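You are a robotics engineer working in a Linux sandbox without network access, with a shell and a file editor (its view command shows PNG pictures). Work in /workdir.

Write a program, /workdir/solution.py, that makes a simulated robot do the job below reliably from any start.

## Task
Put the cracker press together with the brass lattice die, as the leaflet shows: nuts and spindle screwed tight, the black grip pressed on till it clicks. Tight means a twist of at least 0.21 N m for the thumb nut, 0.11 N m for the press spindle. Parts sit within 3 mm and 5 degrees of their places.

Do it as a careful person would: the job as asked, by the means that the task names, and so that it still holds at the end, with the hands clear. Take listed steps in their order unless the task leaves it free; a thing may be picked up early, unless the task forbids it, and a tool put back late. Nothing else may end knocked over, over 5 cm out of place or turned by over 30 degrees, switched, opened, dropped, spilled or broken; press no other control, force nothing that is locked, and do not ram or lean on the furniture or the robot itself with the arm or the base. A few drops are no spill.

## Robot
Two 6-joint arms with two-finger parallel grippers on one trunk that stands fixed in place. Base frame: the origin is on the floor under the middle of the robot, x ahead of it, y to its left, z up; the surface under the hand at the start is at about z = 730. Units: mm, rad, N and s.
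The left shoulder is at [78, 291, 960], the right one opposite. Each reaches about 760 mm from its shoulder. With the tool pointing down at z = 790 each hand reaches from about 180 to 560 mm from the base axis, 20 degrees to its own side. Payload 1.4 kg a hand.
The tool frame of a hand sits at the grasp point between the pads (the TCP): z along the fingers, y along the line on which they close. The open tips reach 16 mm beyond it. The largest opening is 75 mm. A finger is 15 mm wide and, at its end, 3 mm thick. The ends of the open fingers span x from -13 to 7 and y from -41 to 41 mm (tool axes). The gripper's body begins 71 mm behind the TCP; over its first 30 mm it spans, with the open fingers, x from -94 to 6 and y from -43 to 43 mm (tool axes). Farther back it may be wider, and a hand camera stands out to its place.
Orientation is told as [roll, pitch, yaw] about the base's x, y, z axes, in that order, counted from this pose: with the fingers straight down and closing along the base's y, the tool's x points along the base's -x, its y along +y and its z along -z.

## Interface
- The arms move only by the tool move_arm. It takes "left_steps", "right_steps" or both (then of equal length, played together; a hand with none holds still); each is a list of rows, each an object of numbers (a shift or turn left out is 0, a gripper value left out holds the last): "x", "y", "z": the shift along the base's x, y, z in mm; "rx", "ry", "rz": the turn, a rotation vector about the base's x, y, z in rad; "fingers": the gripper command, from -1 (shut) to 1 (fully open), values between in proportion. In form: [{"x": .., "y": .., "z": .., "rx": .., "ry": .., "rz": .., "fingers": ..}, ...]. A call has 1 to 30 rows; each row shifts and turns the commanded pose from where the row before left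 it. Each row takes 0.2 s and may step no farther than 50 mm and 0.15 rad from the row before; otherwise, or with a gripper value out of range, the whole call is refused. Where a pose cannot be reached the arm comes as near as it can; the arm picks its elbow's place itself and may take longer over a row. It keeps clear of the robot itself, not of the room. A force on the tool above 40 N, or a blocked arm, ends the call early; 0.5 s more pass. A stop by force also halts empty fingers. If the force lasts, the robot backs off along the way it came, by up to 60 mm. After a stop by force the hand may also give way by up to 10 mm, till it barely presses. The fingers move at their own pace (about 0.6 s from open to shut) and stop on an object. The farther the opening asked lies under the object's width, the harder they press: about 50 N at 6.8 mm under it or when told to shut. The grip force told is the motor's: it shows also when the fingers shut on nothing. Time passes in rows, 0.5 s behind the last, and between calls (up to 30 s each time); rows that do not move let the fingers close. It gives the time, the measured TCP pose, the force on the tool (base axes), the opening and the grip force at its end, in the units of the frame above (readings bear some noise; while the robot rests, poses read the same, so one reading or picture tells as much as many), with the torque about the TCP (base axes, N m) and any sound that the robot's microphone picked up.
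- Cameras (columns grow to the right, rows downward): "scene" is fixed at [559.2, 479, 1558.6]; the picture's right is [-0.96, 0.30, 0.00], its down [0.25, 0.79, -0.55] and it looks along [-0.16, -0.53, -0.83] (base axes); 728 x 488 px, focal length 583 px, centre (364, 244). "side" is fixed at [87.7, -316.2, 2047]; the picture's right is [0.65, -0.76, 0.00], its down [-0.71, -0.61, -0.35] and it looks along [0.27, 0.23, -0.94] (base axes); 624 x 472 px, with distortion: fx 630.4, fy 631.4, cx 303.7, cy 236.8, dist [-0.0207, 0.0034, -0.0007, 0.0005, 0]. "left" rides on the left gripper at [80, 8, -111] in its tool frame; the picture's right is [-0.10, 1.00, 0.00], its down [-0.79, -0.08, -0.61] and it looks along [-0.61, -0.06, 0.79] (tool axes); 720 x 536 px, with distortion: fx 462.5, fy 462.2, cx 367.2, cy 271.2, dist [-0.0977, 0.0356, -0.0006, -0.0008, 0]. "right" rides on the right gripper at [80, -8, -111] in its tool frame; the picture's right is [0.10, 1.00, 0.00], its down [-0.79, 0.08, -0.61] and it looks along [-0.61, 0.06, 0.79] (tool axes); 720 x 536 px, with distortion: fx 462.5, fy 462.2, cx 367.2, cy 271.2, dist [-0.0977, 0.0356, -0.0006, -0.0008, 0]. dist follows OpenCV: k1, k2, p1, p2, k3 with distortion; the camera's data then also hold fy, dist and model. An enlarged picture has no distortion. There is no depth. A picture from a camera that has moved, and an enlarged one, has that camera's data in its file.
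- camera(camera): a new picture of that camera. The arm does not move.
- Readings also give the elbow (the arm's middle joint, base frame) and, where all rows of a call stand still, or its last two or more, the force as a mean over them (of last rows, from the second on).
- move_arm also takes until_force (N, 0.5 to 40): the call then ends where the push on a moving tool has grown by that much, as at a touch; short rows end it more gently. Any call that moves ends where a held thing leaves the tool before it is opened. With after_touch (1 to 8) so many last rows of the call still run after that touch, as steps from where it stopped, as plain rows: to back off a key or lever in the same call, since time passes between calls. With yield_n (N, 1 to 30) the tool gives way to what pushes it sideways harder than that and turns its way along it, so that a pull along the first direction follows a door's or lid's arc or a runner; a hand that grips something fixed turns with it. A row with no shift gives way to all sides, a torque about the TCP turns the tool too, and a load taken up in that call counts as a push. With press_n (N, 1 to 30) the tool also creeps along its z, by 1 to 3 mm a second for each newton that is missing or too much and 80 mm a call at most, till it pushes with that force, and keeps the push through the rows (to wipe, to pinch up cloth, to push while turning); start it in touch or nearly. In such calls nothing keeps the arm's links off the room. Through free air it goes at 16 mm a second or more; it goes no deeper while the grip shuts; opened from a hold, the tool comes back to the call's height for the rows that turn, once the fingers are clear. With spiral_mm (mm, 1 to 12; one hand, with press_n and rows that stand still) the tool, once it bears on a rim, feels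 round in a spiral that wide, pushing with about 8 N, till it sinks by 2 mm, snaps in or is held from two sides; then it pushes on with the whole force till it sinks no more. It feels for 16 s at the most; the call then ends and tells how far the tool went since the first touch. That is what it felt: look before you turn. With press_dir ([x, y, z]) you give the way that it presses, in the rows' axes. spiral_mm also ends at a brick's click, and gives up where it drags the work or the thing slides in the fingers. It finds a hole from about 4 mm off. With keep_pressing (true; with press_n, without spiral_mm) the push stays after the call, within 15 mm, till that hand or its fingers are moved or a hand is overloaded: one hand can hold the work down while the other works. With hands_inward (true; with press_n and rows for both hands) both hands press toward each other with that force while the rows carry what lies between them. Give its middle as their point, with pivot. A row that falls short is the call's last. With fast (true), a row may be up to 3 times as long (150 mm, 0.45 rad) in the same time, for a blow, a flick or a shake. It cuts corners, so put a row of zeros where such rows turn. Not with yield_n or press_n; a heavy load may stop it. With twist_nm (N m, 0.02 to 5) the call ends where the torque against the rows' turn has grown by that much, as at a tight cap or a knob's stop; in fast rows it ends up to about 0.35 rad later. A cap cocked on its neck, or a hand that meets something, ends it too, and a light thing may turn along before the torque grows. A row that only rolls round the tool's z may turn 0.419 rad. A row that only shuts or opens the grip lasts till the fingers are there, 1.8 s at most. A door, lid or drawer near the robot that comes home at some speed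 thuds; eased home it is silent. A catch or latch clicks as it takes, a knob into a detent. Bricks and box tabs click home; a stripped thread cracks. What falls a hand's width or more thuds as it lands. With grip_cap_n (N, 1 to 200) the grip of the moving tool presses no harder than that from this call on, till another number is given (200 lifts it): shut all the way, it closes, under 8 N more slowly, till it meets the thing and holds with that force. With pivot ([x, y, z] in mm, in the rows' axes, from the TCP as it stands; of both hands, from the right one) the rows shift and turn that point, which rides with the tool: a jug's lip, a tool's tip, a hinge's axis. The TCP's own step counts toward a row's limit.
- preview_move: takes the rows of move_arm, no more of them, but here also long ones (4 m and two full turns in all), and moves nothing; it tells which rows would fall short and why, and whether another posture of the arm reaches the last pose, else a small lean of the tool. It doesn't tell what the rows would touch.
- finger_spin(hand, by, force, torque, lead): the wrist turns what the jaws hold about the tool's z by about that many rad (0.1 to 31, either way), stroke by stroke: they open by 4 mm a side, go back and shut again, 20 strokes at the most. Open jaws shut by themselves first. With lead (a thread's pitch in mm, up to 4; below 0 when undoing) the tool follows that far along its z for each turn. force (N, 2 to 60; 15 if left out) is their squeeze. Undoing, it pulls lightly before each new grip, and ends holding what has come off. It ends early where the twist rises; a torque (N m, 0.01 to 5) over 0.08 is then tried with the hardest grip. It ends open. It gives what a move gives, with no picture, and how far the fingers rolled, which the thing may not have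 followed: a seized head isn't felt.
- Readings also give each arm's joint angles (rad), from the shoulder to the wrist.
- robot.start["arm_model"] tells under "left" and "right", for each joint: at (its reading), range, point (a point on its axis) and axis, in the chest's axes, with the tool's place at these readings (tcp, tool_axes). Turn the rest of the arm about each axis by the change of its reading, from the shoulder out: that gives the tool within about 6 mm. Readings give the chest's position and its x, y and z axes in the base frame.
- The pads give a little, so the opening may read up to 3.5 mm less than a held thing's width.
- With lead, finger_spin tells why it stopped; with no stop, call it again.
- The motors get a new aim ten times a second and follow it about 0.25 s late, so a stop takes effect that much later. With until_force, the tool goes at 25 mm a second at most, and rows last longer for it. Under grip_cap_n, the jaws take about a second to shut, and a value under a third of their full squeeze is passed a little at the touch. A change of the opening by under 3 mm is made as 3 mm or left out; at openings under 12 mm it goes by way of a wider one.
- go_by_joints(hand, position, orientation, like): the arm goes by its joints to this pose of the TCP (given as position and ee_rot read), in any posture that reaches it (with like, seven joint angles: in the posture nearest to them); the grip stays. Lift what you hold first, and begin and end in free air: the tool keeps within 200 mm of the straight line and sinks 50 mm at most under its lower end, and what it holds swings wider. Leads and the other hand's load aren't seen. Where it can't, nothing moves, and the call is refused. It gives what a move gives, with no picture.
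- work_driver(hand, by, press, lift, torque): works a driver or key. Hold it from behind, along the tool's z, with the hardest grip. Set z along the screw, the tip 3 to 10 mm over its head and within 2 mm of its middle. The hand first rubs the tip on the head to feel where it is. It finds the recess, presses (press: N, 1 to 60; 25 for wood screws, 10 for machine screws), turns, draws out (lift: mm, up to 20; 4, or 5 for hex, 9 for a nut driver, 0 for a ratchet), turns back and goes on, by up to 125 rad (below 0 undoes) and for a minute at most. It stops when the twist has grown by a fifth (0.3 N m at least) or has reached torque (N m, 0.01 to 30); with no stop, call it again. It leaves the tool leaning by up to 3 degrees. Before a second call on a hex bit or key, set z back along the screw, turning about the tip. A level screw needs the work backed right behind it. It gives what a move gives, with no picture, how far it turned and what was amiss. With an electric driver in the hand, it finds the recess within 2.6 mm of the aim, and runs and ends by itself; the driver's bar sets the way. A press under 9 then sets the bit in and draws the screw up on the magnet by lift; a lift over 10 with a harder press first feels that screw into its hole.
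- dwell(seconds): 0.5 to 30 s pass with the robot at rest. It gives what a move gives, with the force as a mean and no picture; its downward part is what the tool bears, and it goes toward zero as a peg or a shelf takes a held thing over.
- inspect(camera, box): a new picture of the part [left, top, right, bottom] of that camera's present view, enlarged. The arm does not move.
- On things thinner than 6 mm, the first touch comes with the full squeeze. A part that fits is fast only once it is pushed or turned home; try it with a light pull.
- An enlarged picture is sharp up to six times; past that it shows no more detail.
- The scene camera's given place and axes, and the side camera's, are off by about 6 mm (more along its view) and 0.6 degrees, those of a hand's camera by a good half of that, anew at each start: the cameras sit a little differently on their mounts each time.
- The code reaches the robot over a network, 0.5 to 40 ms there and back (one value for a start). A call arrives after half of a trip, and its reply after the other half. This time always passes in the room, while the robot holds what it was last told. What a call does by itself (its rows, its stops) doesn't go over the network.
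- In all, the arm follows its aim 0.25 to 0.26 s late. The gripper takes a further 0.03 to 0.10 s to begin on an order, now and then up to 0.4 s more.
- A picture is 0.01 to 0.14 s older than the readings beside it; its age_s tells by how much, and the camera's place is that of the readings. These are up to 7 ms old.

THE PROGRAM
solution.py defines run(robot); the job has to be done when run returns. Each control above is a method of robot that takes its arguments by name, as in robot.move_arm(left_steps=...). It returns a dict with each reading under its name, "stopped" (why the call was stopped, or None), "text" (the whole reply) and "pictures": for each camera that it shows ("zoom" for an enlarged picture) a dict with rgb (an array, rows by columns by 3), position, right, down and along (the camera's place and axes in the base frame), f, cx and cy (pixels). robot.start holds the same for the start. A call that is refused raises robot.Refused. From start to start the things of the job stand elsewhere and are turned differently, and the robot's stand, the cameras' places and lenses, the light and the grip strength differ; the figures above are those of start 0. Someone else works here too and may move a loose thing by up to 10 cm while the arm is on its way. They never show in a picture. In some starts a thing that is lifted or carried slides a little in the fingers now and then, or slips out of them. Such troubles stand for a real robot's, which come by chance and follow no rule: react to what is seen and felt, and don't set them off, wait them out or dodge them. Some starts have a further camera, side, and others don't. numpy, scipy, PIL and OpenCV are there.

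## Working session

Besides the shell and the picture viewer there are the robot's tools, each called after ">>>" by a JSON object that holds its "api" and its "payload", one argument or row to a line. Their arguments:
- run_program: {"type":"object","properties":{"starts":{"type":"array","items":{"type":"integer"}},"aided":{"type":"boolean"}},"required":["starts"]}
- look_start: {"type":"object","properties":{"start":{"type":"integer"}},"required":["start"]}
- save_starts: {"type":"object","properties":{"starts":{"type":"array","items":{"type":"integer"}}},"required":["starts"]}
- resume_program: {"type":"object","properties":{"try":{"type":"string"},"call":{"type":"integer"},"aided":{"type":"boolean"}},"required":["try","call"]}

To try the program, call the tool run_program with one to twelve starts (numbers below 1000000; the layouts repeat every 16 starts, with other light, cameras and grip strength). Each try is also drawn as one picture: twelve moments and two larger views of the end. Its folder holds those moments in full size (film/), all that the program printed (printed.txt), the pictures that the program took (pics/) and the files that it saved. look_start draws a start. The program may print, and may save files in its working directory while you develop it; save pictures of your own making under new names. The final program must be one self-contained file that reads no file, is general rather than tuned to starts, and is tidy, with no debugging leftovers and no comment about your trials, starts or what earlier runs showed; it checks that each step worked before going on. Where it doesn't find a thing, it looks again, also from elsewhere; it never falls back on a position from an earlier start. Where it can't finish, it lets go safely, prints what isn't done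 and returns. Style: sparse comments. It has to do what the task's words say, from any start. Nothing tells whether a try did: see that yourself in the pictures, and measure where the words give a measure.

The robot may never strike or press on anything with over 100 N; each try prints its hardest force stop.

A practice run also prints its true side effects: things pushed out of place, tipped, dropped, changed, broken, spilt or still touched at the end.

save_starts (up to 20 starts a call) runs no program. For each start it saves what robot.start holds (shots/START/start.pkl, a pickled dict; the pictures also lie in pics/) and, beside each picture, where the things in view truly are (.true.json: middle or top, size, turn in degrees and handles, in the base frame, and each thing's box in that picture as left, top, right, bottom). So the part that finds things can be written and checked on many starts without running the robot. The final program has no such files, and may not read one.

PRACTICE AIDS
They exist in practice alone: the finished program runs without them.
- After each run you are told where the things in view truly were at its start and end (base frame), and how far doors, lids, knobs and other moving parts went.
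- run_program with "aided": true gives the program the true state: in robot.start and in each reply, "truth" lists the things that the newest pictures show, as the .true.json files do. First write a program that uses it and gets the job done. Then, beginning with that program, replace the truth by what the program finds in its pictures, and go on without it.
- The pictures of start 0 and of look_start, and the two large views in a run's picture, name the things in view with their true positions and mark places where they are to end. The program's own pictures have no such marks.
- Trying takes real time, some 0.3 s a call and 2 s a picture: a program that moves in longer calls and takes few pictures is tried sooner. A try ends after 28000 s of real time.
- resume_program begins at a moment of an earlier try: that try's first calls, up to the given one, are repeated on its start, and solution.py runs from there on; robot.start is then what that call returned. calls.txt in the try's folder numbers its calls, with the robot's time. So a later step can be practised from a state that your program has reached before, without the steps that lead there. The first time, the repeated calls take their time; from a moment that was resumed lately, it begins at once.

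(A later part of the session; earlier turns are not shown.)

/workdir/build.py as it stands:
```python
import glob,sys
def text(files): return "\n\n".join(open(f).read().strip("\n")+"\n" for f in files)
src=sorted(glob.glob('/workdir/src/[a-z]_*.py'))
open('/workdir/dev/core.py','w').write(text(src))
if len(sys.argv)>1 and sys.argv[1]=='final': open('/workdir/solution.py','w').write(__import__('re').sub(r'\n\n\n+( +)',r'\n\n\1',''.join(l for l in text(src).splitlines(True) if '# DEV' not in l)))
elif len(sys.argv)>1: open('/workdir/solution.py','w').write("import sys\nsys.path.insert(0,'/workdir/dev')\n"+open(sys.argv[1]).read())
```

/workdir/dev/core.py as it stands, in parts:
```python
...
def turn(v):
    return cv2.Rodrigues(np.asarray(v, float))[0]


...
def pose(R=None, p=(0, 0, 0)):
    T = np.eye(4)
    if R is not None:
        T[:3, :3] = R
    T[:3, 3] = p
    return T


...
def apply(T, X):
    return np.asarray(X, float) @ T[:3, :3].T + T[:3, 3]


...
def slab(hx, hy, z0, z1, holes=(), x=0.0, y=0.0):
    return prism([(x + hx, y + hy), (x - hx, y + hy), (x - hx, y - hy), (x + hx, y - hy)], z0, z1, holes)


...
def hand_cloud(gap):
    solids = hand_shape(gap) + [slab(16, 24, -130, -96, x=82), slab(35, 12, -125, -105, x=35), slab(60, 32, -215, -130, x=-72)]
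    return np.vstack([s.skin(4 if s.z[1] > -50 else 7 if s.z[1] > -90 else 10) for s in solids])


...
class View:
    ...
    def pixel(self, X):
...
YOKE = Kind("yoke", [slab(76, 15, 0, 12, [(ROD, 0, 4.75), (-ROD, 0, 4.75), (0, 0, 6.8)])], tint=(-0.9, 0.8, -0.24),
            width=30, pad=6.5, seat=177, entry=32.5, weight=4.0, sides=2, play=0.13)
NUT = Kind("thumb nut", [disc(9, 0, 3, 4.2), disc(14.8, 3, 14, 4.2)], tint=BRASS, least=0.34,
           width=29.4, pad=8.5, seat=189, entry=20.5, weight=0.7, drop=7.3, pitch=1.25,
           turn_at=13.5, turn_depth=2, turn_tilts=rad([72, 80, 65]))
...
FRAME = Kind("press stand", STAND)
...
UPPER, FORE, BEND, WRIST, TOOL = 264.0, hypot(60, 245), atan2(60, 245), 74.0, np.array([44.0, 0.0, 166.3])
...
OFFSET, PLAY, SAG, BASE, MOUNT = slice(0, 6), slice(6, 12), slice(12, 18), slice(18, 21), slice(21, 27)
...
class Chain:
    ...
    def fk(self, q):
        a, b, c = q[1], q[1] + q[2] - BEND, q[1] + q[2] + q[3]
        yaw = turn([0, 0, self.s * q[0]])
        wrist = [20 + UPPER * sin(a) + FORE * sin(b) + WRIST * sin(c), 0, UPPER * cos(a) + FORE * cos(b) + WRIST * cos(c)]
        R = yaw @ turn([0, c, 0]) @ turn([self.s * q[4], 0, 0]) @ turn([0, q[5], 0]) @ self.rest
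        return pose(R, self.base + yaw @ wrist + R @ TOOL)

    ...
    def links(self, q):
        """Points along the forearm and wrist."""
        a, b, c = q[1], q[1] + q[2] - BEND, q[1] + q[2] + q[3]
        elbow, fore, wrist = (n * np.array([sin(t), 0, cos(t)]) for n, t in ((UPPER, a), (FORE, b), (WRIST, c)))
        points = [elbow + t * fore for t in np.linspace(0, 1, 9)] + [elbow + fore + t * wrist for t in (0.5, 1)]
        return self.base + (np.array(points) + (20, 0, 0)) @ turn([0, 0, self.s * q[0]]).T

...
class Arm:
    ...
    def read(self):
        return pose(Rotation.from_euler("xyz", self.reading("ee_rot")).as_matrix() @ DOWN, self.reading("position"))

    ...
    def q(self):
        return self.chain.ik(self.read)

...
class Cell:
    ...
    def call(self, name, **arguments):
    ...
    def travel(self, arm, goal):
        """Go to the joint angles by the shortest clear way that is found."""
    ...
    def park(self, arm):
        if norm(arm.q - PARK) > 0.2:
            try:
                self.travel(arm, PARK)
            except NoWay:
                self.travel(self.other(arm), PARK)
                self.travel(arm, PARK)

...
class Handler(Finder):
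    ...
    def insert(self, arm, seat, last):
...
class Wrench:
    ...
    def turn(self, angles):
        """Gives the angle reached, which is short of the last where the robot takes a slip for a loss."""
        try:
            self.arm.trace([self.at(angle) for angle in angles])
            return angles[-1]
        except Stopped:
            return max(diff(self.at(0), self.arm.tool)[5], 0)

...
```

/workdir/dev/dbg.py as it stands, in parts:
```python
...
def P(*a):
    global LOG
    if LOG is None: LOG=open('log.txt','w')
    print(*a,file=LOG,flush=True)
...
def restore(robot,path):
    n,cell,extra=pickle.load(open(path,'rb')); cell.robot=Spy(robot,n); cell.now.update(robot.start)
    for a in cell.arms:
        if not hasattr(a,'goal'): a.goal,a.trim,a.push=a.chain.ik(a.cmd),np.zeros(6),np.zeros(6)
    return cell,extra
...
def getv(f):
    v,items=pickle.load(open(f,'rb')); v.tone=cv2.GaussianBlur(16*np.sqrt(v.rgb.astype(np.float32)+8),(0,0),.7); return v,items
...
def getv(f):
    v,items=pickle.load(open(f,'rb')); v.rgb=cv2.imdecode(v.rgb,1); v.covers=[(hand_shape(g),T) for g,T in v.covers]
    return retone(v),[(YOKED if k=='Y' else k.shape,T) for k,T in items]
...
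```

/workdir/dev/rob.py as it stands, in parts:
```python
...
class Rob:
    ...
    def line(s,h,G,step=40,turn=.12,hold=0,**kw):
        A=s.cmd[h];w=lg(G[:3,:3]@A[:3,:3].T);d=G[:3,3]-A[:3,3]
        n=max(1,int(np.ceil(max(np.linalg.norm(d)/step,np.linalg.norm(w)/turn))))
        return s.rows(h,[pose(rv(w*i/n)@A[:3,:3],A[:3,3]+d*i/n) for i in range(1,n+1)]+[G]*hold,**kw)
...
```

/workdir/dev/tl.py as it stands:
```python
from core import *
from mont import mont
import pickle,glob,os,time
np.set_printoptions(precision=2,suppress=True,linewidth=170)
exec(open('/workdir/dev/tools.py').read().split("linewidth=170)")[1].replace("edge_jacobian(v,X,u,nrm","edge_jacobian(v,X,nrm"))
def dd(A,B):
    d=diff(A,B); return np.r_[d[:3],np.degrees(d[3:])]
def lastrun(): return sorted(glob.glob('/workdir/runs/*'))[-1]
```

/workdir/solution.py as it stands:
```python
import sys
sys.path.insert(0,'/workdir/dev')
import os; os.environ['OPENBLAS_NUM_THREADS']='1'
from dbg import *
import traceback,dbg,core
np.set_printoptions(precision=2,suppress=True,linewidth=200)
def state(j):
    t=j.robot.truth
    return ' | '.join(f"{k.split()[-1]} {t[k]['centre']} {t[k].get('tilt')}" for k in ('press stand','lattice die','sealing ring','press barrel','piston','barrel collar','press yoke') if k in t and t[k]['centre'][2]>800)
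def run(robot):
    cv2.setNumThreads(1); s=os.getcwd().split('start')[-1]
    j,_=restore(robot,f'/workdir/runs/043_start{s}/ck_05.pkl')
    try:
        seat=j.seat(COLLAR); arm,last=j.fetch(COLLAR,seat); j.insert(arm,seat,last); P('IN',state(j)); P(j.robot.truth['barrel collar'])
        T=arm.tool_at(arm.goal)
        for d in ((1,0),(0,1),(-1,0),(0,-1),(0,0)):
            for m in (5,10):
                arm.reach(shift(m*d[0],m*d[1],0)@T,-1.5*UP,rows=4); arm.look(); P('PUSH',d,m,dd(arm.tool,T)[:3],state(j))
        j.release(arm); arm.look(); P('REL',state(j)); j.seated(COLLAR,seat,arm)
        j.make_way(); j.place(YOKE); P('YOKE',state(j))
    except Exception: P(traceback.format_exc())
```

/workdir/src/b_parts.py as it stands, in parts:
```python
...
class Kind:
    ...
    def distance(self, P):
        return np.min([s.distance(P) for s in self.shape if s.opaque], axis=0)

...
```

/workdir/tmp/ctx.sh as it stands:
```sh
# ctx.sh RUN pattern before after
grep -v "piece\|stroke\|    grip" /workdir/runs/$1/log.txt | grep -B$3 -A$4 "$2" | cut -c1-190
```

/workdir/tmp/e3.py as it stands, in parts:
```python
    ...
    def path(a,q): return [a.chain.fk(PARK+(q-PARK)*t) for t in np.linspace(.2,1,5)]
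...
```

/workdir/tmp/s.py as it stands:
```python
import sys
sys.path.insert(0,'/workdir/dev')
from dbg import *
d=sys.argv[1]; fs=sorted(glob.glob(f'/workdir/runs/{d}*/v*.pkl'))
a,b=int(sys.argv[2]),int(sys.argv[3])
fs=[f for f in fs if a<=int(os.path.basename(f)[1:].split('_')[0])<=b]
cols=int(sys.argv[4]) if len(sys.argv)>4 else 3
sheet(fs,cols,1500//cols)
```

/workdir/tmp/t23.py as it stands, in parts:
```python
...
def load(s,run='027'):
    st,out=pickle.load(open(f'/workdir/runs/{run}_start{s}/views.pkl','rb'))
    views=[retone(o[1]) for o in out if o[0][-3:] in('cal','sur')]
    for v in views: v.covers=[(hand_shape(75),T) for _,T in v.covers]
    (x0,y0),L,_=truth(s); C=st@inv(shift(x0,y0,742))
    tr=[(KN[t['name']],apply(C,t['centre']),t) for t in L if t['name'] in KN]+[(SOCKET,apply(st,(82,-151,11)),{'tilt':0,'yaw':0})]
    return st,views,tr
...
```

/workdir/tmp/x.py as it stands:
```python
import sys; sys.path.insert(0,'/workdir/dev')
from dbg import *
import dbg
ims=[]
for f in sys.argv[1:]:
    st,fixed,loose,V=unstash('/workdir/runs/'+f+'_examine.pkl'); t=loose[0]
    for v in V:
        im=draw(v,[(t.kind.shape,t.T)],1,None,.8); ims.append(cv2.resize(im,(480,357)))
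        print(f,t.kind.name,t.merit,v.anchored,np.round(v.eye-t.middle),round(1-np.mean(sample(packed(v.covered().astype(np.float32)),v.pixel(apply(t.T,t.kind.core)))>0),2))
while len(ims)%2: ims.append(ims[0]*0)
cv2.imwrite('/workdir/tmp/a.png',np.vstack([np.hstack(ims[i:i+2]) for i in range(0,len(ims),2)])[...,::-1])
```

View /workdir/tmp/a.png

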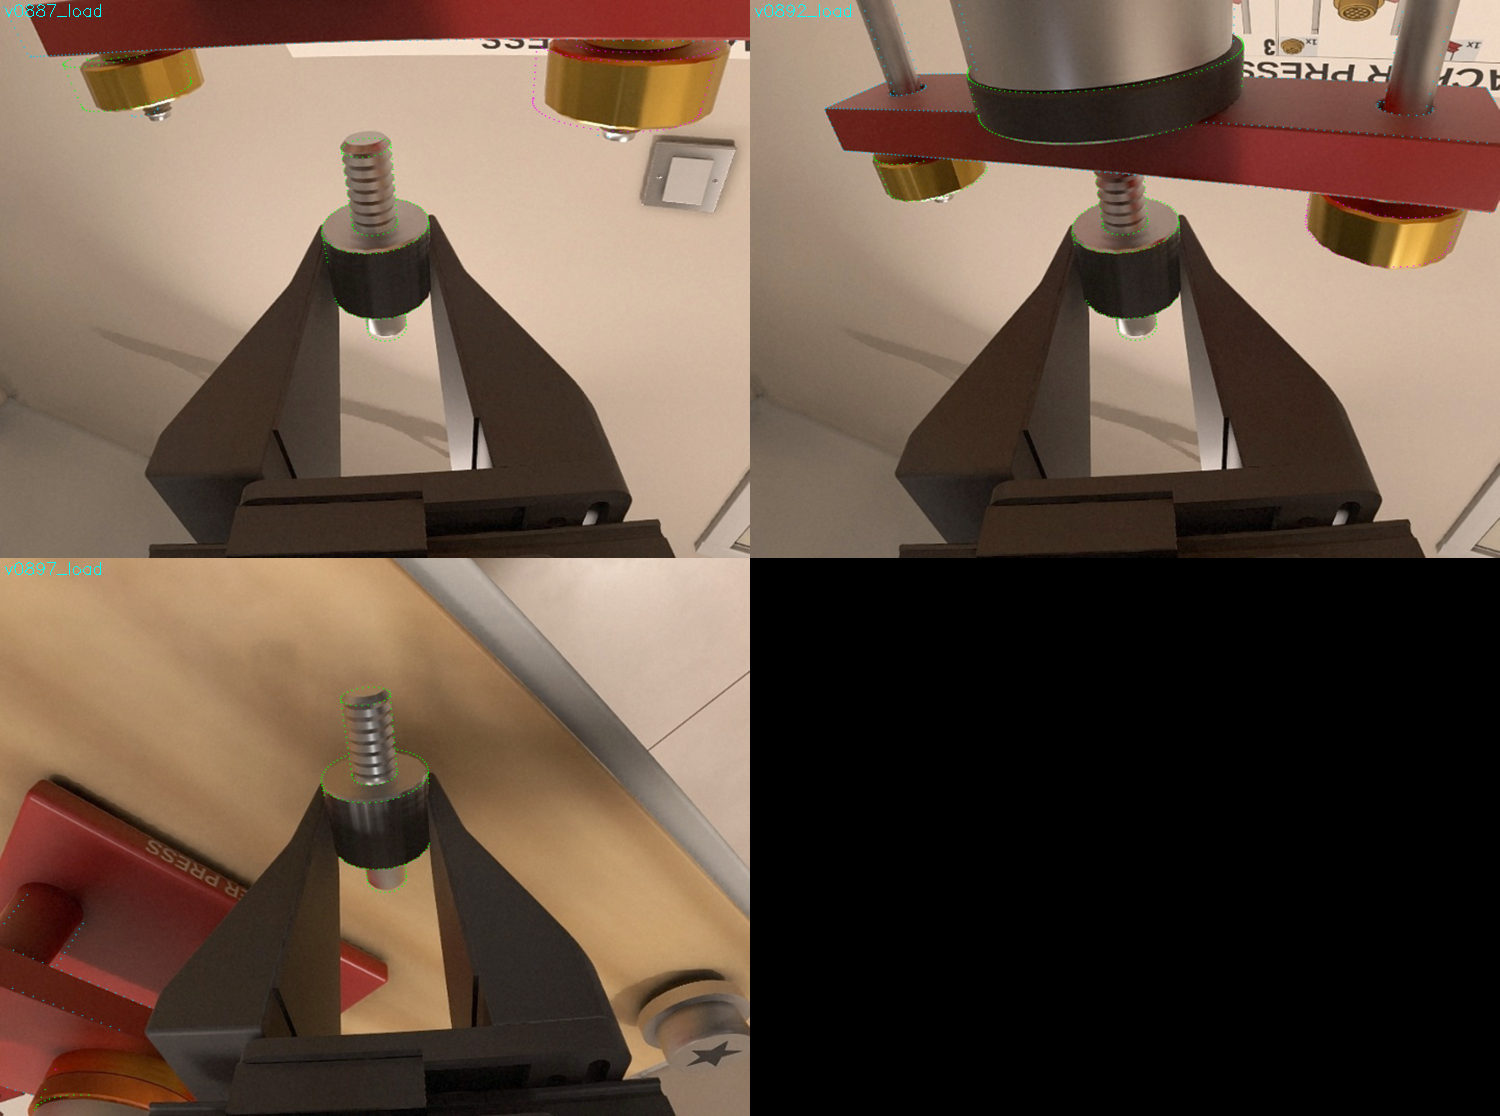

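```bash
cd /workdir && for s in 49 51 53 54 57 58 59 60 61 62 63; do echo -n "$s: "; grep -h "^  press" runs/043_start$s/log.txt | python3 -c "
import sys,re
for l in sys.stdin:
    b=re.findall(r'\[([^\]]*)\]',l); d=b[1].split(); print(l.split()[1]+'N',*[round(float(x)) for x in d[:3]],'*' if b[2] else '',end=' | ')
print()"; done; tmp/ctx.sh 043_start51 "STOP 824" 14 48 | grep -v LAG
```

```text
49: 8N -1 -1 -1  | 13N 0 1 -4 * | 
51: 8N 1 1 -1  | 13N 0 2 -4 * | 
53: 8N 3 1 0  | 13N 7 3 -3  | 18N 9 4 -7 * | 
54: 8N 1 1 0  | 13N 0 2 -3  | 18N -2 3 -7 * | 
57: 8N 0 4 0  | 13N -1 5 -3 * | 
58: 8N -2 -1 -2  | 13N -3 -3 -4  | 18N -5 -3 -8 * | 
59: 8N -2 0 -2  | 13N -1 3 -4  | 18N -4 3 -9 * | 
60: 8N -1 0 0  | 13N -2 -1 -2  | 18N -5 -1 -7 * | 
61: 8N 0 0 1  | 13N -1 0 -2 * | 
62: 8N 0 -1 -1  | 13N -1 -1 -4  | 18N -2 -2 -8 * | 
63: 8N 3 2 -1  | 13N 10 4 -4  | 8N 0 0 0  | 13N 2 3 -2  | 18N 3 3 -7 * | 
===== 15 start the spindle
CHECKPOINT 15 810 t 1372.0
examine spindle 0.47 [-79, -156, 14, 90] gone []
plan spindle right 2.8 [ 9.01 95.  ]
  seen spindle 0.46 [-1.29  1.56  0.1   0.02  0.01 -1.12]
   STOP 824 move_arm stopped in row 3 (right hand): the arm was blocked; the commanded pose is now the measured one
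TROUBLE stopped in row 3 (right hand): the arm was blocked; the commanded pose is now the measured one 824 1393.3
survey [('ar die', 0.68, -131, 242, 17, 0), ('grip', 0.78, 39, -162, 15, 0), ('pindle', 0.51, -79, -157, 14, 89), ('socket', 0.59, 79, -151, 11, 0)]
examine spindle 0.52 [-79, -157, 14, 90] gone []
plan spindle right 2.9 [ 9.01 95.  ]
  seen spindle 0.45 [-0.07  2.19  0.19  0.05 -0.04  0.31]
  at [14.21  7.42 19.65  2.09 -3.52  0.01]
  seen spindle 0.41 [-0.97 -1.43 -0.76 -0.19  0.07 -0.12]
  at [14.91  7.48 19.56  2.16 -3.67 -0.01]
  gap spindle 0.0 37.0
TROUBLE the fingers missed the spindle 873 1470.1
survey [('ar die', 0.68, -131, 242, 17, 0), ('grip', 0.78, 39, -162, 15, 0), ('pindle', 0.51, -67, -162, 14, 89), ('socket', 0.53, 78, -151, 11, 0)]
examine spindle 0.49 [-68, -162, 14, 90] gone []
plan spindle None inf None
shunt 2.4927460243099437 9 [-75, -175, 14, 90]
  seen spindle 0.47 [ 0.81  0.34  0.02 -0.   -0.02  0.49]
  at [-0.52 -0.62 -0.19 -0.03 -0.03  0.12]
  seen spindle 0.59 [ 0.12 -0.61  0.07 -0.1   0.06 -0.01]
  at [-0.64 -0.02 -0.24  0.07 -0.09  0.13]
  gap spindle 22.1 52.2
TROUBLE the fingers missed the spindle 916 1545.0
survey [('ar die', 0.68, -131, 241, 17, 0), ('grip', 0.78, 39, -162, 15, 0), ('pindle', 0.51, -69, -161, 14, 90)]
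survey [('ar die', 0.68, -131, 242, 17, 0), ('grip', 0.78, 38, -162, 15, 0), ('pindle', 0.51, -69, -160, 14, 90)]
survey [('ar die', 0.68, -131, 242, 17, 0), ('grip', 0.78, 39, -162, 15, 0), ('socket', 0.53, 78, -151, 11, 0), ('pindle', 0.51, -68, -161, 14, 90)]
examine spindle 0.5 [-68, -161, 14, 90] gone []
plan spindle right 3.8 [15. 90.]
  seen spindle 0.51 [-1.39  2.2   0.07  0.04  0.02  0.48]
  at [ 0.71 -0.28  0.57 -0.08 -0.04 -0.12]
  seen spindle 0.47 [ 0.49 -0.53 -0.24 -0.06  0.05  0.23]
  at [ 0.3   0.15  0.85 -0.02 -0.09 -0.35]
  gap spindle 27.0 51.8
  load spindle 0.54 0.54 0 [-0.13  0.87  0.31  0.   -0.08 -0.15] 27.0
  load spindle 0.51 0.51 0.74 [ 0.14 -0.05 -0.39 -0.   -0.57  0.14] 27.0
```

```bash
cd /workdir && tmp/ctx.sh 043_start53 "TROUBLE the stand is not" 8 75 | grep -v LAG
```

```text
  at [-0.55 -0.12 -0.3   0.05  0.07  0.11]
  seen spindle 0.68 [-0.99 -1.3   0.77  0.02  0.19  0.16]
  at [ 0.04  0.97 -0.69  0.13 -0.02 -0.09]
  gap spindle 27.0 51.3
  load spindle 0.61 0.61 0 [ 0.06  0.06 -0.16 -0.03  0.23 -0.03] 27.0
  load spindle 0.64 0.64 0.17 [-0.2   1.91  0.18  0.26 -0.23  0.3 ] 27.0
TROUBLE the stand is not where it was 901 1546.4
  load spindle 0.58 0.58 0 [ 0.66 -0.3  -0.18 -0.04 -0.57 -0.05] 27.0
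survey [('ar die', 0.65, -136, 239, 17, 0), ('grip', 0.79, -23, -292, 15, 0), ('socket', 0.73, 81, -150, 11, 0), ('pindle', 1.0, -153, 18, 16, 89)]
examine spindle 0.46 [-153, 18, 14, 90] gone []
plan spindle right 1.1 [ 5. 85.]
  seen spindle 0.47 [-0.51  1.96  0.49  0.03 -0.01 -0.03]
  at [-0.65 -1.19 -0.15 -0.39  0.71 -0.31]
  seen spindle 0.51 [ 0.29  2.04  0.81 -0.02  0.02  0.38]
  at [ 1.77  0.82 -0.57 -0.02 -0.32 -0.13]
  gap spindle 27.0 51.6
  load spindle 0.5 0.5 0 [ 1.58  0.63 -0.08  0.03  0.31 -0.36] 27.0
  load spindle 0.53 0.53 0.56 [-0.11  0.08 -0.35  0.02  0.75 -0.18] 27.0
  load spindle 0.56 0.56 0.48 [ 0.04  0.13 -0.25 -0.01  0.84  0.26] 27.0
    err [ 2.09  2.53 13.16 -0.12  0.99  0.19] [ 1.  -0.1 -0.8]
  load spindle 0.54 0.54 0.5 [ 0.51  0.1  -0.6  -0.01 -0.52  0.15] 27.0
    err [ 3.02  3.   12.74  1.14 -1.4   0.  ] [-1.  -1.3  2.7]
  load spindle 0.55 0.55 0.5 [-0.24  0.15 -0.34 -0.01 -0.34  0.14] 27.0
    err [ 3.61  2.13 12.86  1.24 -1.15 -0.2 ] [-6.9 -4.3  1. ]
  load spindle 0.56 0.56 0.5 [ 0.25  0.12 -0.01 -0.01 -0.3   0.11] 27.0
    err [ 2.58  1.65 11.66  1.29 -1.1  -0.15] [-6.7 -5.   2.3]
  seated spindle 0.61 [ 0.47 -0.79  1.69 -0.04  1.87 -0.  ]
===== 16 screw the spindle tight
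CHECKPOINT 16 978 t 1672.9
sweep left 2.1 57.00000000000001
  gauge spindle 0.6 [ 0.17  0.29 11.14] count 9.3 []
OFF 0 [-2.43  2.98 -4.83 -0.38  0.1  -0.13] [-4.86  4.73 -7.24 -0.23  0.47 -0.29] [-0.    0.01 -0.03  0.01  0.    0.  ] [0.87 0.79 1.02 0.96 2.5  1.12] [ 0.4  0.8 -0.7]
TROUBLE the hand is pushed off the spindle 1067 1858.7
sweep left 2.1 57.00000000000001
  gauge spindle 0.63 [0.04 0.24 6.03] count 4.53 []
  gauge spindle 0.32 [-0.03  0.16  0.95] count 0.0 []
  gauge spindle 0.39 [ 0.19 -0.62  1.23] count 0.0 []
```

```bash
cd /workdir && grep -v "LAG" runs/043_start54/log.txt | sed -n 8,62p | grep "survey\|examine\|TROUBLE\|=====" | cut -c1-420; python3 tmp/s.py 043_start51 815 916 3
```

```text
survey [('barrel', 0.85, 17, 143, 40, 0), ('g ring', 0.98, -134, -36, 4, 0), ('piston', 0.77, -115, 140, 25, 0), ('collar', 0.74, 128, 295, 8, 0), ('ce die', 0.72, -7, 245, 17, 0), ('ar die', 0.73, -136, 239, 17, 0), ('grip', 0.77, 104, -62, 15, 0), ('yoke', 0.97, 33, -235, 6, 0), ('socket', 0.72, 80, -150, 11, 0), ('mb nut', 0.74, -186, -251, 7, 0), ('mb nut', 0.66, 24, -300, 7, 0), ('pindle', 0.44, -74, -237, 14, 9
===== 1 set in the lattice die
examine lattice die 0.8 [-7, 245, 17, 0] gone []
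===== 2 set in the sealing ring
examine sealing ring 1.07 [-135, -39, 4, 0] gone ['thumb nut']
TROUBLE the thumb nut is not where it was 75 119.9
survey [('barrel', 0.85, 17, 143, 40, 0), ('g ring', 0.98, -134, -36, 4, 0), ('piston', 0.77, -114, 140, 25, 0), ('collar', 0.74, 129, 295, 8, 0), ('ar die', 0.73, -135, 239, 17, 0), ('grip', 0.77, 104, -62, 15, 0), ('yoke', 0.97, 34, -235, 6, 0), ('socket', 0.72, 81, -150, 11, 0), ('mb nut', 0.66, 24, -299, 7, 0), ('pindle', 0.44, -74, -235, 14, 90), ('mb nut', 0.71, -186, -251, 7, 0)]
examine sealing ring 1.09 [-135, -39, 4, 0] gone ['thumb nut']
TROUBLE the thumb nut is not where it was 102 170.3
survey [('barrel', 0.85, 17, 143, 40, 0), ('g ring', 0.98, -134, -36, 4, 0), ('piston', 0.77, -114, 140, 25, 0), ('collar', 0.74, 129, 295, 8, 0), ('ar die', 0.73, -135, 239, 17, 0), ('grip', 0.77, 105, -61, 15, 0), ('yoke', 0.97, 34, -235, 6, 0), ('socket', 0.72, 81, -150, 11, 0), ('mb nut', 0.66, 24, -301, 7, 0), ('pindle', 0.44, -74, -235, 14, 90), ('mb nut', 0.74, -186, -251, 7, 0)]
examine sealing ring 1.08 [-135, -39, 4, 0] gone ['thumb nut']
TROUBLE the thumb nut is not where it was 129 220.9
survey [('barrel', 0.85, 18, 143, 40, 0), ('g ring', 0.98, -134, -36, 4, 0), ('piston', 0.77, -114, 140, 25, 0), ('collar', 0.74, 129, 296, 8, 0), ('ar die', 0.73, -136, 239, 17, 0), ('grip', 0.77, 104, -62, 15, 0), ('yoke', 0.97, 34, -235, 6, 0), ('socket', 0.72, 81, -149, 11, 0), ('mb nut', 0.66, 24, -300, 7, 0), ('pindle', 0.44, -74, -235, 14, 90), ('mb nut', 0.75, -186, -251, 7, 0)]
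examine sealing ring 1.1 [-135, -39, 4, 0] gone []
===== 3 set in the barrel
examine barrel 0.85 [17, 143, 40, 0] gone []
TROUBLE the barrel is not where it was 194 314.9
survey [('piston', 0.77, -114, 141, 25, 0), ('collar', 0.74, 129, 296, 8, 0), ('ar die', 0.73, -136, 239, 17, 0), ('grip', 0.77, 104, -62, 15, 0), ('yoke', 0.97, 34, -235, 6, 0), ('socket', 0.72, 81, -149, 11, 0), ('mb nut', 0.66, 24, -300, 7, 0), ('pindle', 0.44, -74, -235, 14, 90), ('mb nut', 0.75, -186, -251, 7, 0), ('barrel', 0.64, 97, 167, 40, 0)]
examine barrel 0.69 [97, 167, 40, 0] gone []
```

View /workdir/tmp/a.png

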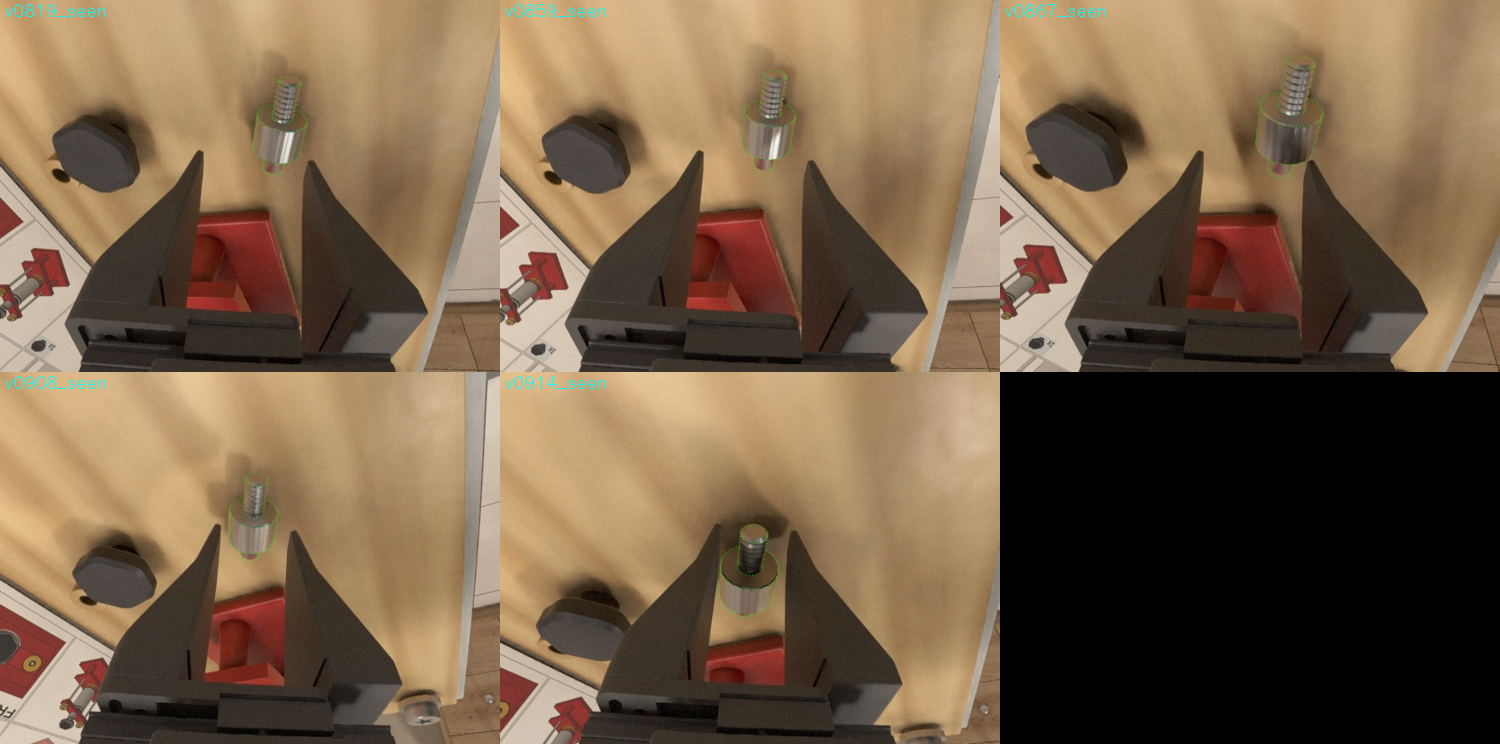

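```bash
cd /workdir && cat > tmp/t43.py <<'E'
import sys; sys.path.insert(0,'/workdir/dev')
from dbg import *
np.set_printoptions(precision=1,suppress=True,linewidth=200)
d='/workdir/runs/043_start51/'
n,job,_=pickle.load(open(d+'ck_15.pkl','rb')); st=job.stand; arm=job.arms[1]
for f in ('v0819','v0859','v0867'):
    v,items=getv(d+f+'_seen.pkl'); T=v.tool; print(f,T[:3,3]-st[:3,3],v.q.round(2).tolist(),'x',T[:3,0].round(2).tolist())
    H=hand_cloud(40); Pw=apply(T,H)
    for t in job.fixed:
        if t.kind in (FRAME,YOKE,NUT):
            dist=t.kind.distance(apply(inv(t.T),Pw)); i=dist.argmin(); print('  ',t.kind.name,dist[i].round(1),H[i],Pw[i]-st[:3,3], 'links',t.kind.distance(apply(inv(t.T),arm.chain.links(v.q))).min().round())
    for p in [(15,-76,189),(-15,-76,189),(-15,-76,177),(0,-60,209),(-38,-78,72)]: print('   ',p,apply(inv(T),apply(st,p)))
E
python3 tmp/t43.py; ls runs/043_start51/film | head -20; ls start0/pics; python3 tmp/x.py 043_start54/s0075
```

```text
v0819 [ -73.7 -161.8   69.3] [0.51, 0.6, 1.74, 0.67, 1.59, -0.71] x [-0.33, -0.94, -0.08]
   press stand 17.6 [-132.  -32. -130.] [-20.2 -53.2 213.1] links 97.0
   yoke 14.6 [-94.  -38.7 -81. ] [-19.  -89.4 162.4] links 60.0
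   thumb nut 99.0 [-132.  -12. -130.] [-38.8 -46.4 210.5] links 184.0
   thumb nut 11.7 [-132.  -32. -130.] [-20.2 -53.2 213.1] links 88.0
    (15, -76, 189) [-119.6  -68.5 -101.7]
    (-15, -76, 189) [-110.1  -40.5 -106.3]
    (-15, -76, 177) [-109.1  -38.9  -94.5]
    (0, -60, 209) [-131.7  -51.9 -123.2]
    (-38, -78, 72) [-90.9  -4.1   5.6]
v0859 [ -79.  -156.5   67.6] [0.53, 0.6, 1.75, 0.66, 1.6, -0.66] x [-0.36, -0.93, -0.08]
   press stand 20.7 [-132.  -32. -130.] [-22.4 -49.3 211.2] links 97.0
   yoke 11.6 [-94. -43. -88.] [-19.4 -87.4 168. ] links 65.0
   thumb nut 95.5 [-132.  -12. -130.] [-40.9 -42.  208.6] links 180.0
   thumb nut 12.5 [-132.  -32. -130.] [-22.4 -49.3 211.2] links 88.0
    (15, -76, 189) [-118.1  -72.5 -103.2]
    (-15, -76, 189) [-107.8  -44.8 -107.8]
    (-15, -76, 177) [-106.8  -43.2  -96. ]
    (0, -60, 209) [-129.6  -55.6 -124.8]
    (-38, -78, 72) [-88.1  -8.6   4.1]
v0867 [ -65.7 -145.5   41.8] [0.53, 0.65, 1.78, 0.5, 1.59, -0.67] x [-0.34, -0.93, -0.14]
   press stand 15.4 [-94. -43. -60.] [ -7.2 -78.  121.1] links 89.0
   yoke 3.9 [-132.  -32. -130.] [-19.3 -43.7 192.9] links 62.0
   thumb nut 89.0 [-132.  -12. -130.] [-37.6 -36.5 189.4] links 173.0
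   thumb nut 9.9 [-132.  -32. -130.] [-19.3 -43.7 192.9] links 78.0
    (15, -76, 189) [-112.6  -73.6 -121.5]
    (-15, -76, 189) [-102.7  -46.  -127.8]
    (-15, -76, 177) [-101.   -43.9 -116.1]
    (0, -60, 209) [-125.5  -57.7 -142.9]
    (-38, -78, 72) [-76.6  -5.2 -18.9]
00_0s.png
01_50s.png
02_125s.png
03_203s.png
04_324s.png
05_511s.png
06_795s.png
07_986s.png
08_1222s.png
09_1504s.png
10_1851s.png
11_2255s.png
000_left.json
000_left.png
000_right.json
000_right.png
000_scene.json
000_scene.png
000_side.json
000_side.png
043_start54/s0075 sealing ring 1.0653944645864508 0.7470136284828186 [-70.  93. 226.] 1.0
```

View /workdir/runs/043_start51/film.png

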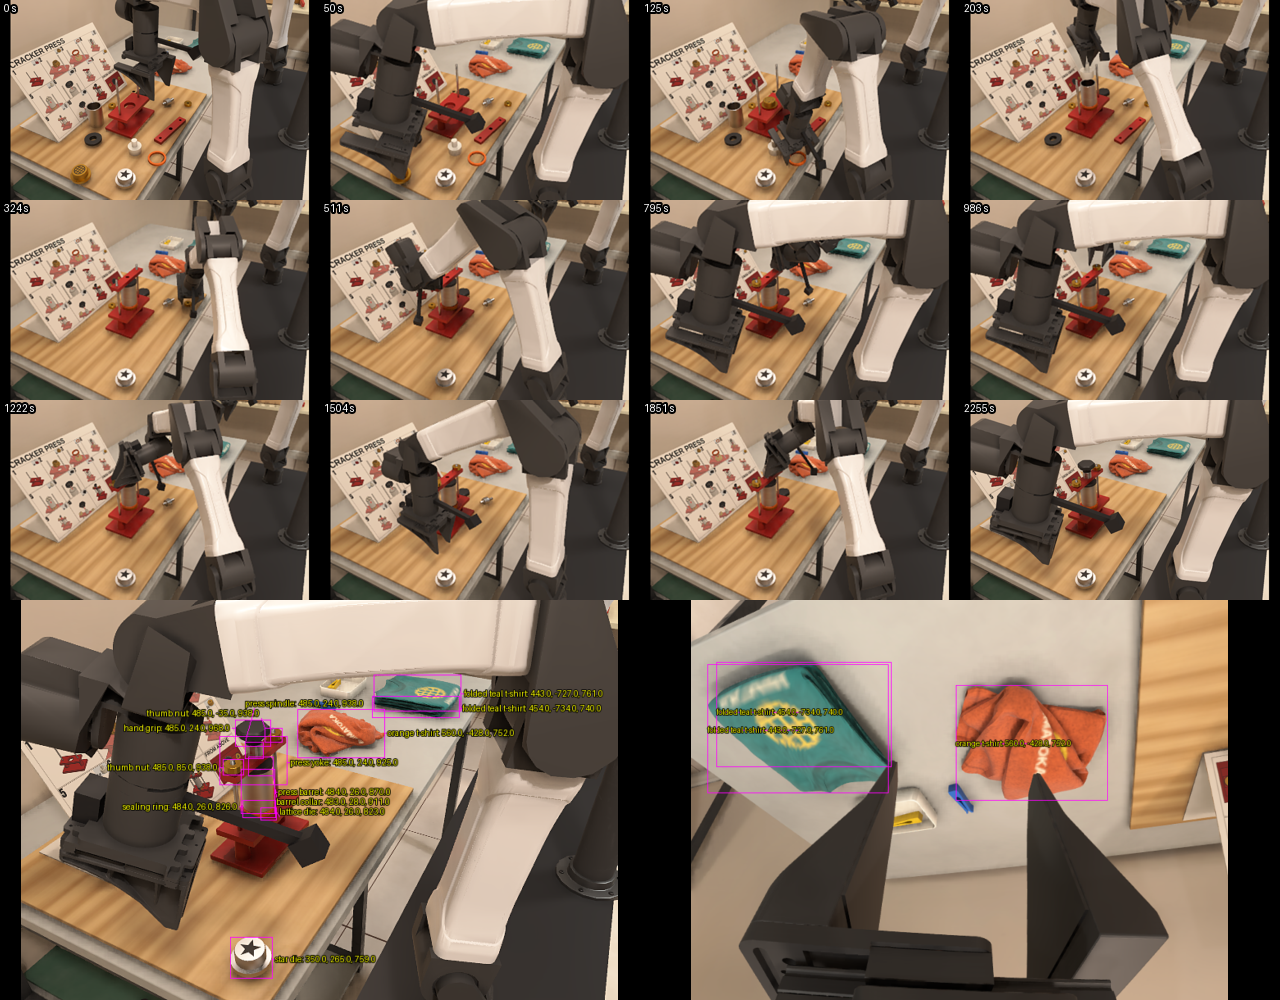

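```bash
cd /workdir && cat > tmp/e8.py <<'E'
import os; os.environ['OPENBLAS_NUM_THREADS']='1'
from dbg import *
import traceback,dbg,core
def run(robot):
    j,_=restore(robot,f'/workdir/runs/043_start51/ck_01.pkl')
    try:
        a,b=j.arms; j.park(b); j.park(a); out=[]
        for q in ([0.25,0.1,1.75,1.2,pi/2,0],[0.25,0.1,1.75,1.2,pi/2,1.4],[0.25,0.1,1.75,1.2,0.8,-1.2],[0.25,0.1,1.75,0.4,2.3,0],[0.9,0.0,1.75,1.2,pi/2,1.4],[-.4,0.0,1.75,1.2,pi/2,1.4]):
            j.travel(a,np.array(q)); r=j.call('camera',camera='scene')
            v=View(r['pictures']['scene']); out.append((v,a.q,a.x,a.tool))
        pickle.dump((out,a.chain,j.stand),open('wrist.pkl','wb'))
    except Exception: P(traceback.format_exc())
E
python3 build.py tmp/e8.py; cat dev/tl.py | head -40
```

```text
from core import *
from mont import mont
import pickle,glob,os,time
np.set_printoptions(precision=2,suppress=True,linewidth=170)
exec(open('/workdir/dev/tools.py').read().split("linewidth=170)")[1].replace("edge_jacobian(v,X,u,nrm","edge_jacobian(v,X,nrm"))
def dd(A,B):
    d=diff(A,B); return np.r_[d[:3],np.degrees(d[3:])]
def lastrun(): return sorted(glob.glob('/workdir/runs/*'))[-1]
```

>>> {"api": "resume_program", "payload": {
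  "try": "043_start51",
  "call": 40
}}

```text
start 51: the program ran to its end; ended at 82 s after 9 calls; force stops 0; side effects: none; picture: runs/045_start51/film.png
truly, at the start (base frame, mm): lattice die middle [474.0, 311.0, 759.0], turned -90.0 degrees; sealing ring middle [311.0, 147.0, 746.0], turned -28.0 degrees; press barrel middle [590.0, 93.0, 782.0], turned 94.0 degrees; piston middle [390.0, 150.0, 767.0], turned 84.0 degrees; barrel collar middle [540.0, 174.0, 749.0], turned 2.0 degrees; press yoke middle [330.0, 8.0, 748.0], turned 80.0 degrees; thumb nut middle [335.0, -163.0, 749.0], turned -136.0 degrees; thumb nut middle [598.0, -14.0, 749.0], turned -80.0 degrees; press spindle middle [410.0, -134.0, 756.0], turned -112.0 degrees; hand grip middle [526.0, -136.0, 757.0], turned 102.0 degrees; star die middle [350.0, 265.0, 759.0], turned -90.0 degrees; press stand middle [485.0, 25.0, 847.0], turned -90.0 degrees; orange t-shirt middle [560.0, -428.0, 752.0], its own corners (two of the hem, then the upper outer ends) [[583.0, -479.0, 733.0], [554.0, -424.0, 732.0], [622.0, -396.0, 731.0], [445.0, -472.0, 731.0]], the middle of its top edge [525.0, -383.0, 732.0], 22% lying open; folded teal t-shirt middle [443.0, -727.0, 761.0], turned -89.0 degrees; folded teal t-shirt middle [454.0, -734.0, 740.0], turned -91.0 degrees; plywood work board middle [570.0, 25.0, 747.0], turned -90.0 degrees
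truly, at the end (base frame, mm): lattice die middle [474.0, 311.0, 759.0], turned -90.0 degrees; sealing ring middle [311.0, 147.0, 746.0], turned -28.0 degrees; press barrel middle [590.0, 93.0, 782.0], turned 94.0 degrees; piston middle [390.0, 150.0, 767.0], turned 84.0 degrees; barrel collar middle [540.0, 174.0, 749.0], turned 2.0 degrees; press yoke middle [330.0, 8.0, 748.0], turned 80.0 degrees; thumb nut middle [335.0, -163.0, 749.0], turned -136.0 degrees; thumb nut middle [598.0, -14.0, 749.0], turned -80.0 degrees; press spindle middle [410.0, -134.0, 756.0], turned -112.0 degrees; hand grip middle [526.0, -136.0, 757.0], turned 102.0 degrees; star die middle [350.0, 265.0, 759.0], turned -90.0 degrees; orange t-shirt middle [560.0, -428.0, 752.0], its own corners (two of the hem, then the upper outer ends) [[583.0, -479.0, 733.0], [554.0, -424.0, 732.0], [622.0, -396.0, 731.0], [445.0, -472.0, 731.0]], the middle of its top edge [525.0, -383.0, 732.0], 22% lying open; press stand middle [485.0, 25.0, 847.0], turned -90.0 degrees; folded teal t-shirt middle [443.0, -727.0, 761.0], turned -89.0 degrees; plywood work board middle [570.0, 25.0, 747.0], turned -90.0 degrees; leaflet middle [734.0, 25.0, 875.0], turned -90.0 degrees
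```

```bash
cd /workdir && cat runs/045_start51/log.txt | tail -5; cat > tmp/t44.py <<'E'
import sys; sys.path.insert(0,'/workdir/dev')
from dbg import *
out,ch,st=pickle.load(open('/workdir/runs/045_start51/wrist.pkl','rb'))
ims=[]
def edges(im,v,solid,T,col):
    for a,b in solid.lines:
        p=v.pixel(apply(T,np.array([a,b])))*2+.5; cv2.line(im,tuple(p[0].astype(int)),tuple(p[1].astype(int)),col,1,cv2.LINE_AA)
for v,q,x,tool in out:
    q=q+x[OFFSET]; T=ch.fk(q); T[:3,3]+=[0,0,0]
    W=pose(turn([0,0,ch.s*q[0]])@turn([0,q[1]+q[2]+q[3],0]),apply(T,-TOOL))
    im=cv2.resize((255*(v.rgb/255)**.5).astype(np.uint8),None,fx=2,fy=2,interpolation=cv2.INTER_CUBIC)
    edges(im,v,slab(60,32,-215,-130,x=-72),T,(255,0,0)); edges(im,v,slab(60,32,-49,36,x=-28),W,(0,255,0)); edges(im,v,slab(50,43,-88,-60,x=-44),T,(0,200,255)); edges(im,v,slab(16,24,-130,-96,x=82),T,(0,200,255))
    u=(v.pixel(apply(T,-TOOL*(1,1,.8)))*2).astype(int); im=cv2.copyMakeBorder(im,400,400,400,400,0)
    ims.append(cv2.resize(im[u[1]+400-320:u[1]+400+320,u[0]+400-320:u[0]+400+320],(520,520),interpolation=cv2.INTER_AREA))
cv2.imwrite('/workdir/tmp/a.png',np.vstack([np.hstack(ims[i:i+3]) for i in (0,3)])[...,::-1])
E
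python3 tmp/t44.py
```

```text
    ~~~~~~~~^^^^^^^^^^^^^^^
  File "/workdir/dev/core.py", line 957, in travel
    raise NoWay(f"no room for the {arm.side} hand")
core.NoWay: no room for the left hand
Traceback (most recent call last):
  File "/workdir/tmp/t44.py", line 3, in <module>
    out,ch,st=pickle.load(open('/workdir/runs/045_start51/wrist.pkl','rb'))
                          ~~~~^^^^^^^^^^^^^^^^^^^^^^^^^^^^^^^^^^^^^^^^^^^^
FileNotFoundError: [Errno 2] No such file or directory: '/workdir/runs/045_start51/wrist.pkl'
```

View /workdir/tmp/a.png

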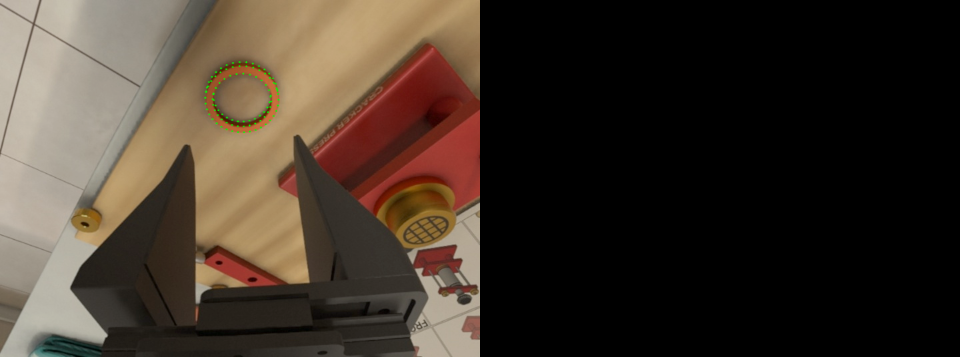

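```bash
cd /workdir && python3 - <<'E'
s=open('tmp/e8.py').read()
s=s.replace("j.travel(a,np.array(q)); r=","""q[1]-=.15; q[2]-=.05
            try: j.travel(a,np.array(q))
            except NoWay: P('no',q)
            r=""").replace("[0.25,0.1,1.75,0.4,2.3,0]","[0.25,0.1,1.75,0.6,1.1,0]")
open('tmp/e8.py','w').write(s)
E
python3 build.py tmp/e8.py; sed -i 's/045_/046_/' tmp/t44.py
```

```text
(no output)
```

>>> {"api": "resume_program", "payload": {
  "try": "043_start51",
  "call": 40
}}

```text
start 51: the program ran to its end; ended at 85 s after 12 calls; force stops 0; side effects: none; picture: runs/046_start51/film.png
truly, at the start (base frame, mm): lattice die middle [474.0, 311.0, 759.0], turned -90.0 degrees; sealing ring middle [311.0, 147.0, 746.0], turned -28.0 degrees; press barrel middle [590.0, 93.0, 782.0], turned 94.0 degrees; piston middle [390.0, 150.0, 767.0], turned 84.0 degrees; barrel collar middle [540.0, 174.0, 749.0], turned 2.0 degrees; press yoke middle [330.0, 8.0, 748.0], turned 80.0 degrees; thumb nut middle [335.0, -163.0, 749.0], turned -136.0 degrees; thumb nut middle [598.0, -14.0, 749.0], turned -80.0 degrees; press spindle middle [410.0, -134.0, 756.0], turned -112.0 degrees; hand grip middle [526.0, -136.0, 757.0], turned 102.0 degrees; star die middle [350.0, 265.0, 759.0], turned -90.0 degrees; press stand middle [485.0, 25.0, 847.0], turned -90.0 degrees; orange t-shirt middle [560.0, -428.0, 752.0], its own corners (two of the hem, then the upper outer ends) [[583.0, -479.0, 733.0], [554.0, -424.0, 732.0], [622.0, -396.0, 731.0], [445.0, -472.0, 731.0]], the middle of its top edge [525.0, -383.0, 732.0], 22% lying open; folded teal t-shirt middle [443.0, -727.0, 761.0], turned -89.0 degrees; folded teal t-shirt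 middle [454.0, -734.0, 740.0], turned -91.0 degrees; plywood work board middle [570.0, 25.0, 747.0], turned -90.0 degrees
truly, at the end (base frame, mm): lattice die middle [474.0, 311.0, 759.0], turned -90.0 degrees; sealing ring middle [311.0, 147.0, 746.0], turned -28.0 degrees; press barrel middle [590.0, 93.0, 782.0], turned 94.0 degrees; piston middle [390.0, 150.0, 767.0], turned 84.0 degrees; barrel collar middle [540.0, 174.0, 749.0], turned 2.0 degrees; press yoke middle [330.0, 8.0, 748.0], turned 80.0 degrees; thumb nut middle [335.0, -163.0, 749.0], turned -136.0 degrees; press spindle middle [410.0, -134.0, 756.0], turned -112.0 degrees; hand grip middle [526.0, -136.0, 757.0], turned 102.0 degrees; star die middle [350.0, 265.0, 759.0], turned -90.0 degrees; orange t-shirt middle [560.0, -428.0, 752.0], its own corners (two of the hem, then the upper outer ends) [[583.0, -479.0, 733.0], [554.0, -424.0, 732.0], [622.0, -396.0, 731.0], [445.0, -472.0, 731.0]], the middle of its top edge [525.0, -383.0, 732.0], 22% lying open; folded teal t-shirt middle [443.0, -727.0, 761.0], turned -89.0 degrees; folded teal t-shirt middle [454.0, -734.0, 740.0], turned -91.0 degrees
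```

```bash
cd /workdir && cat runs/046_start51/log.txt | tail -5; python3 tmp/t44.py
```

```text
no [0.9, -0.15, 1.7, 1.2, 1.5707963267948966, 1.4]
```

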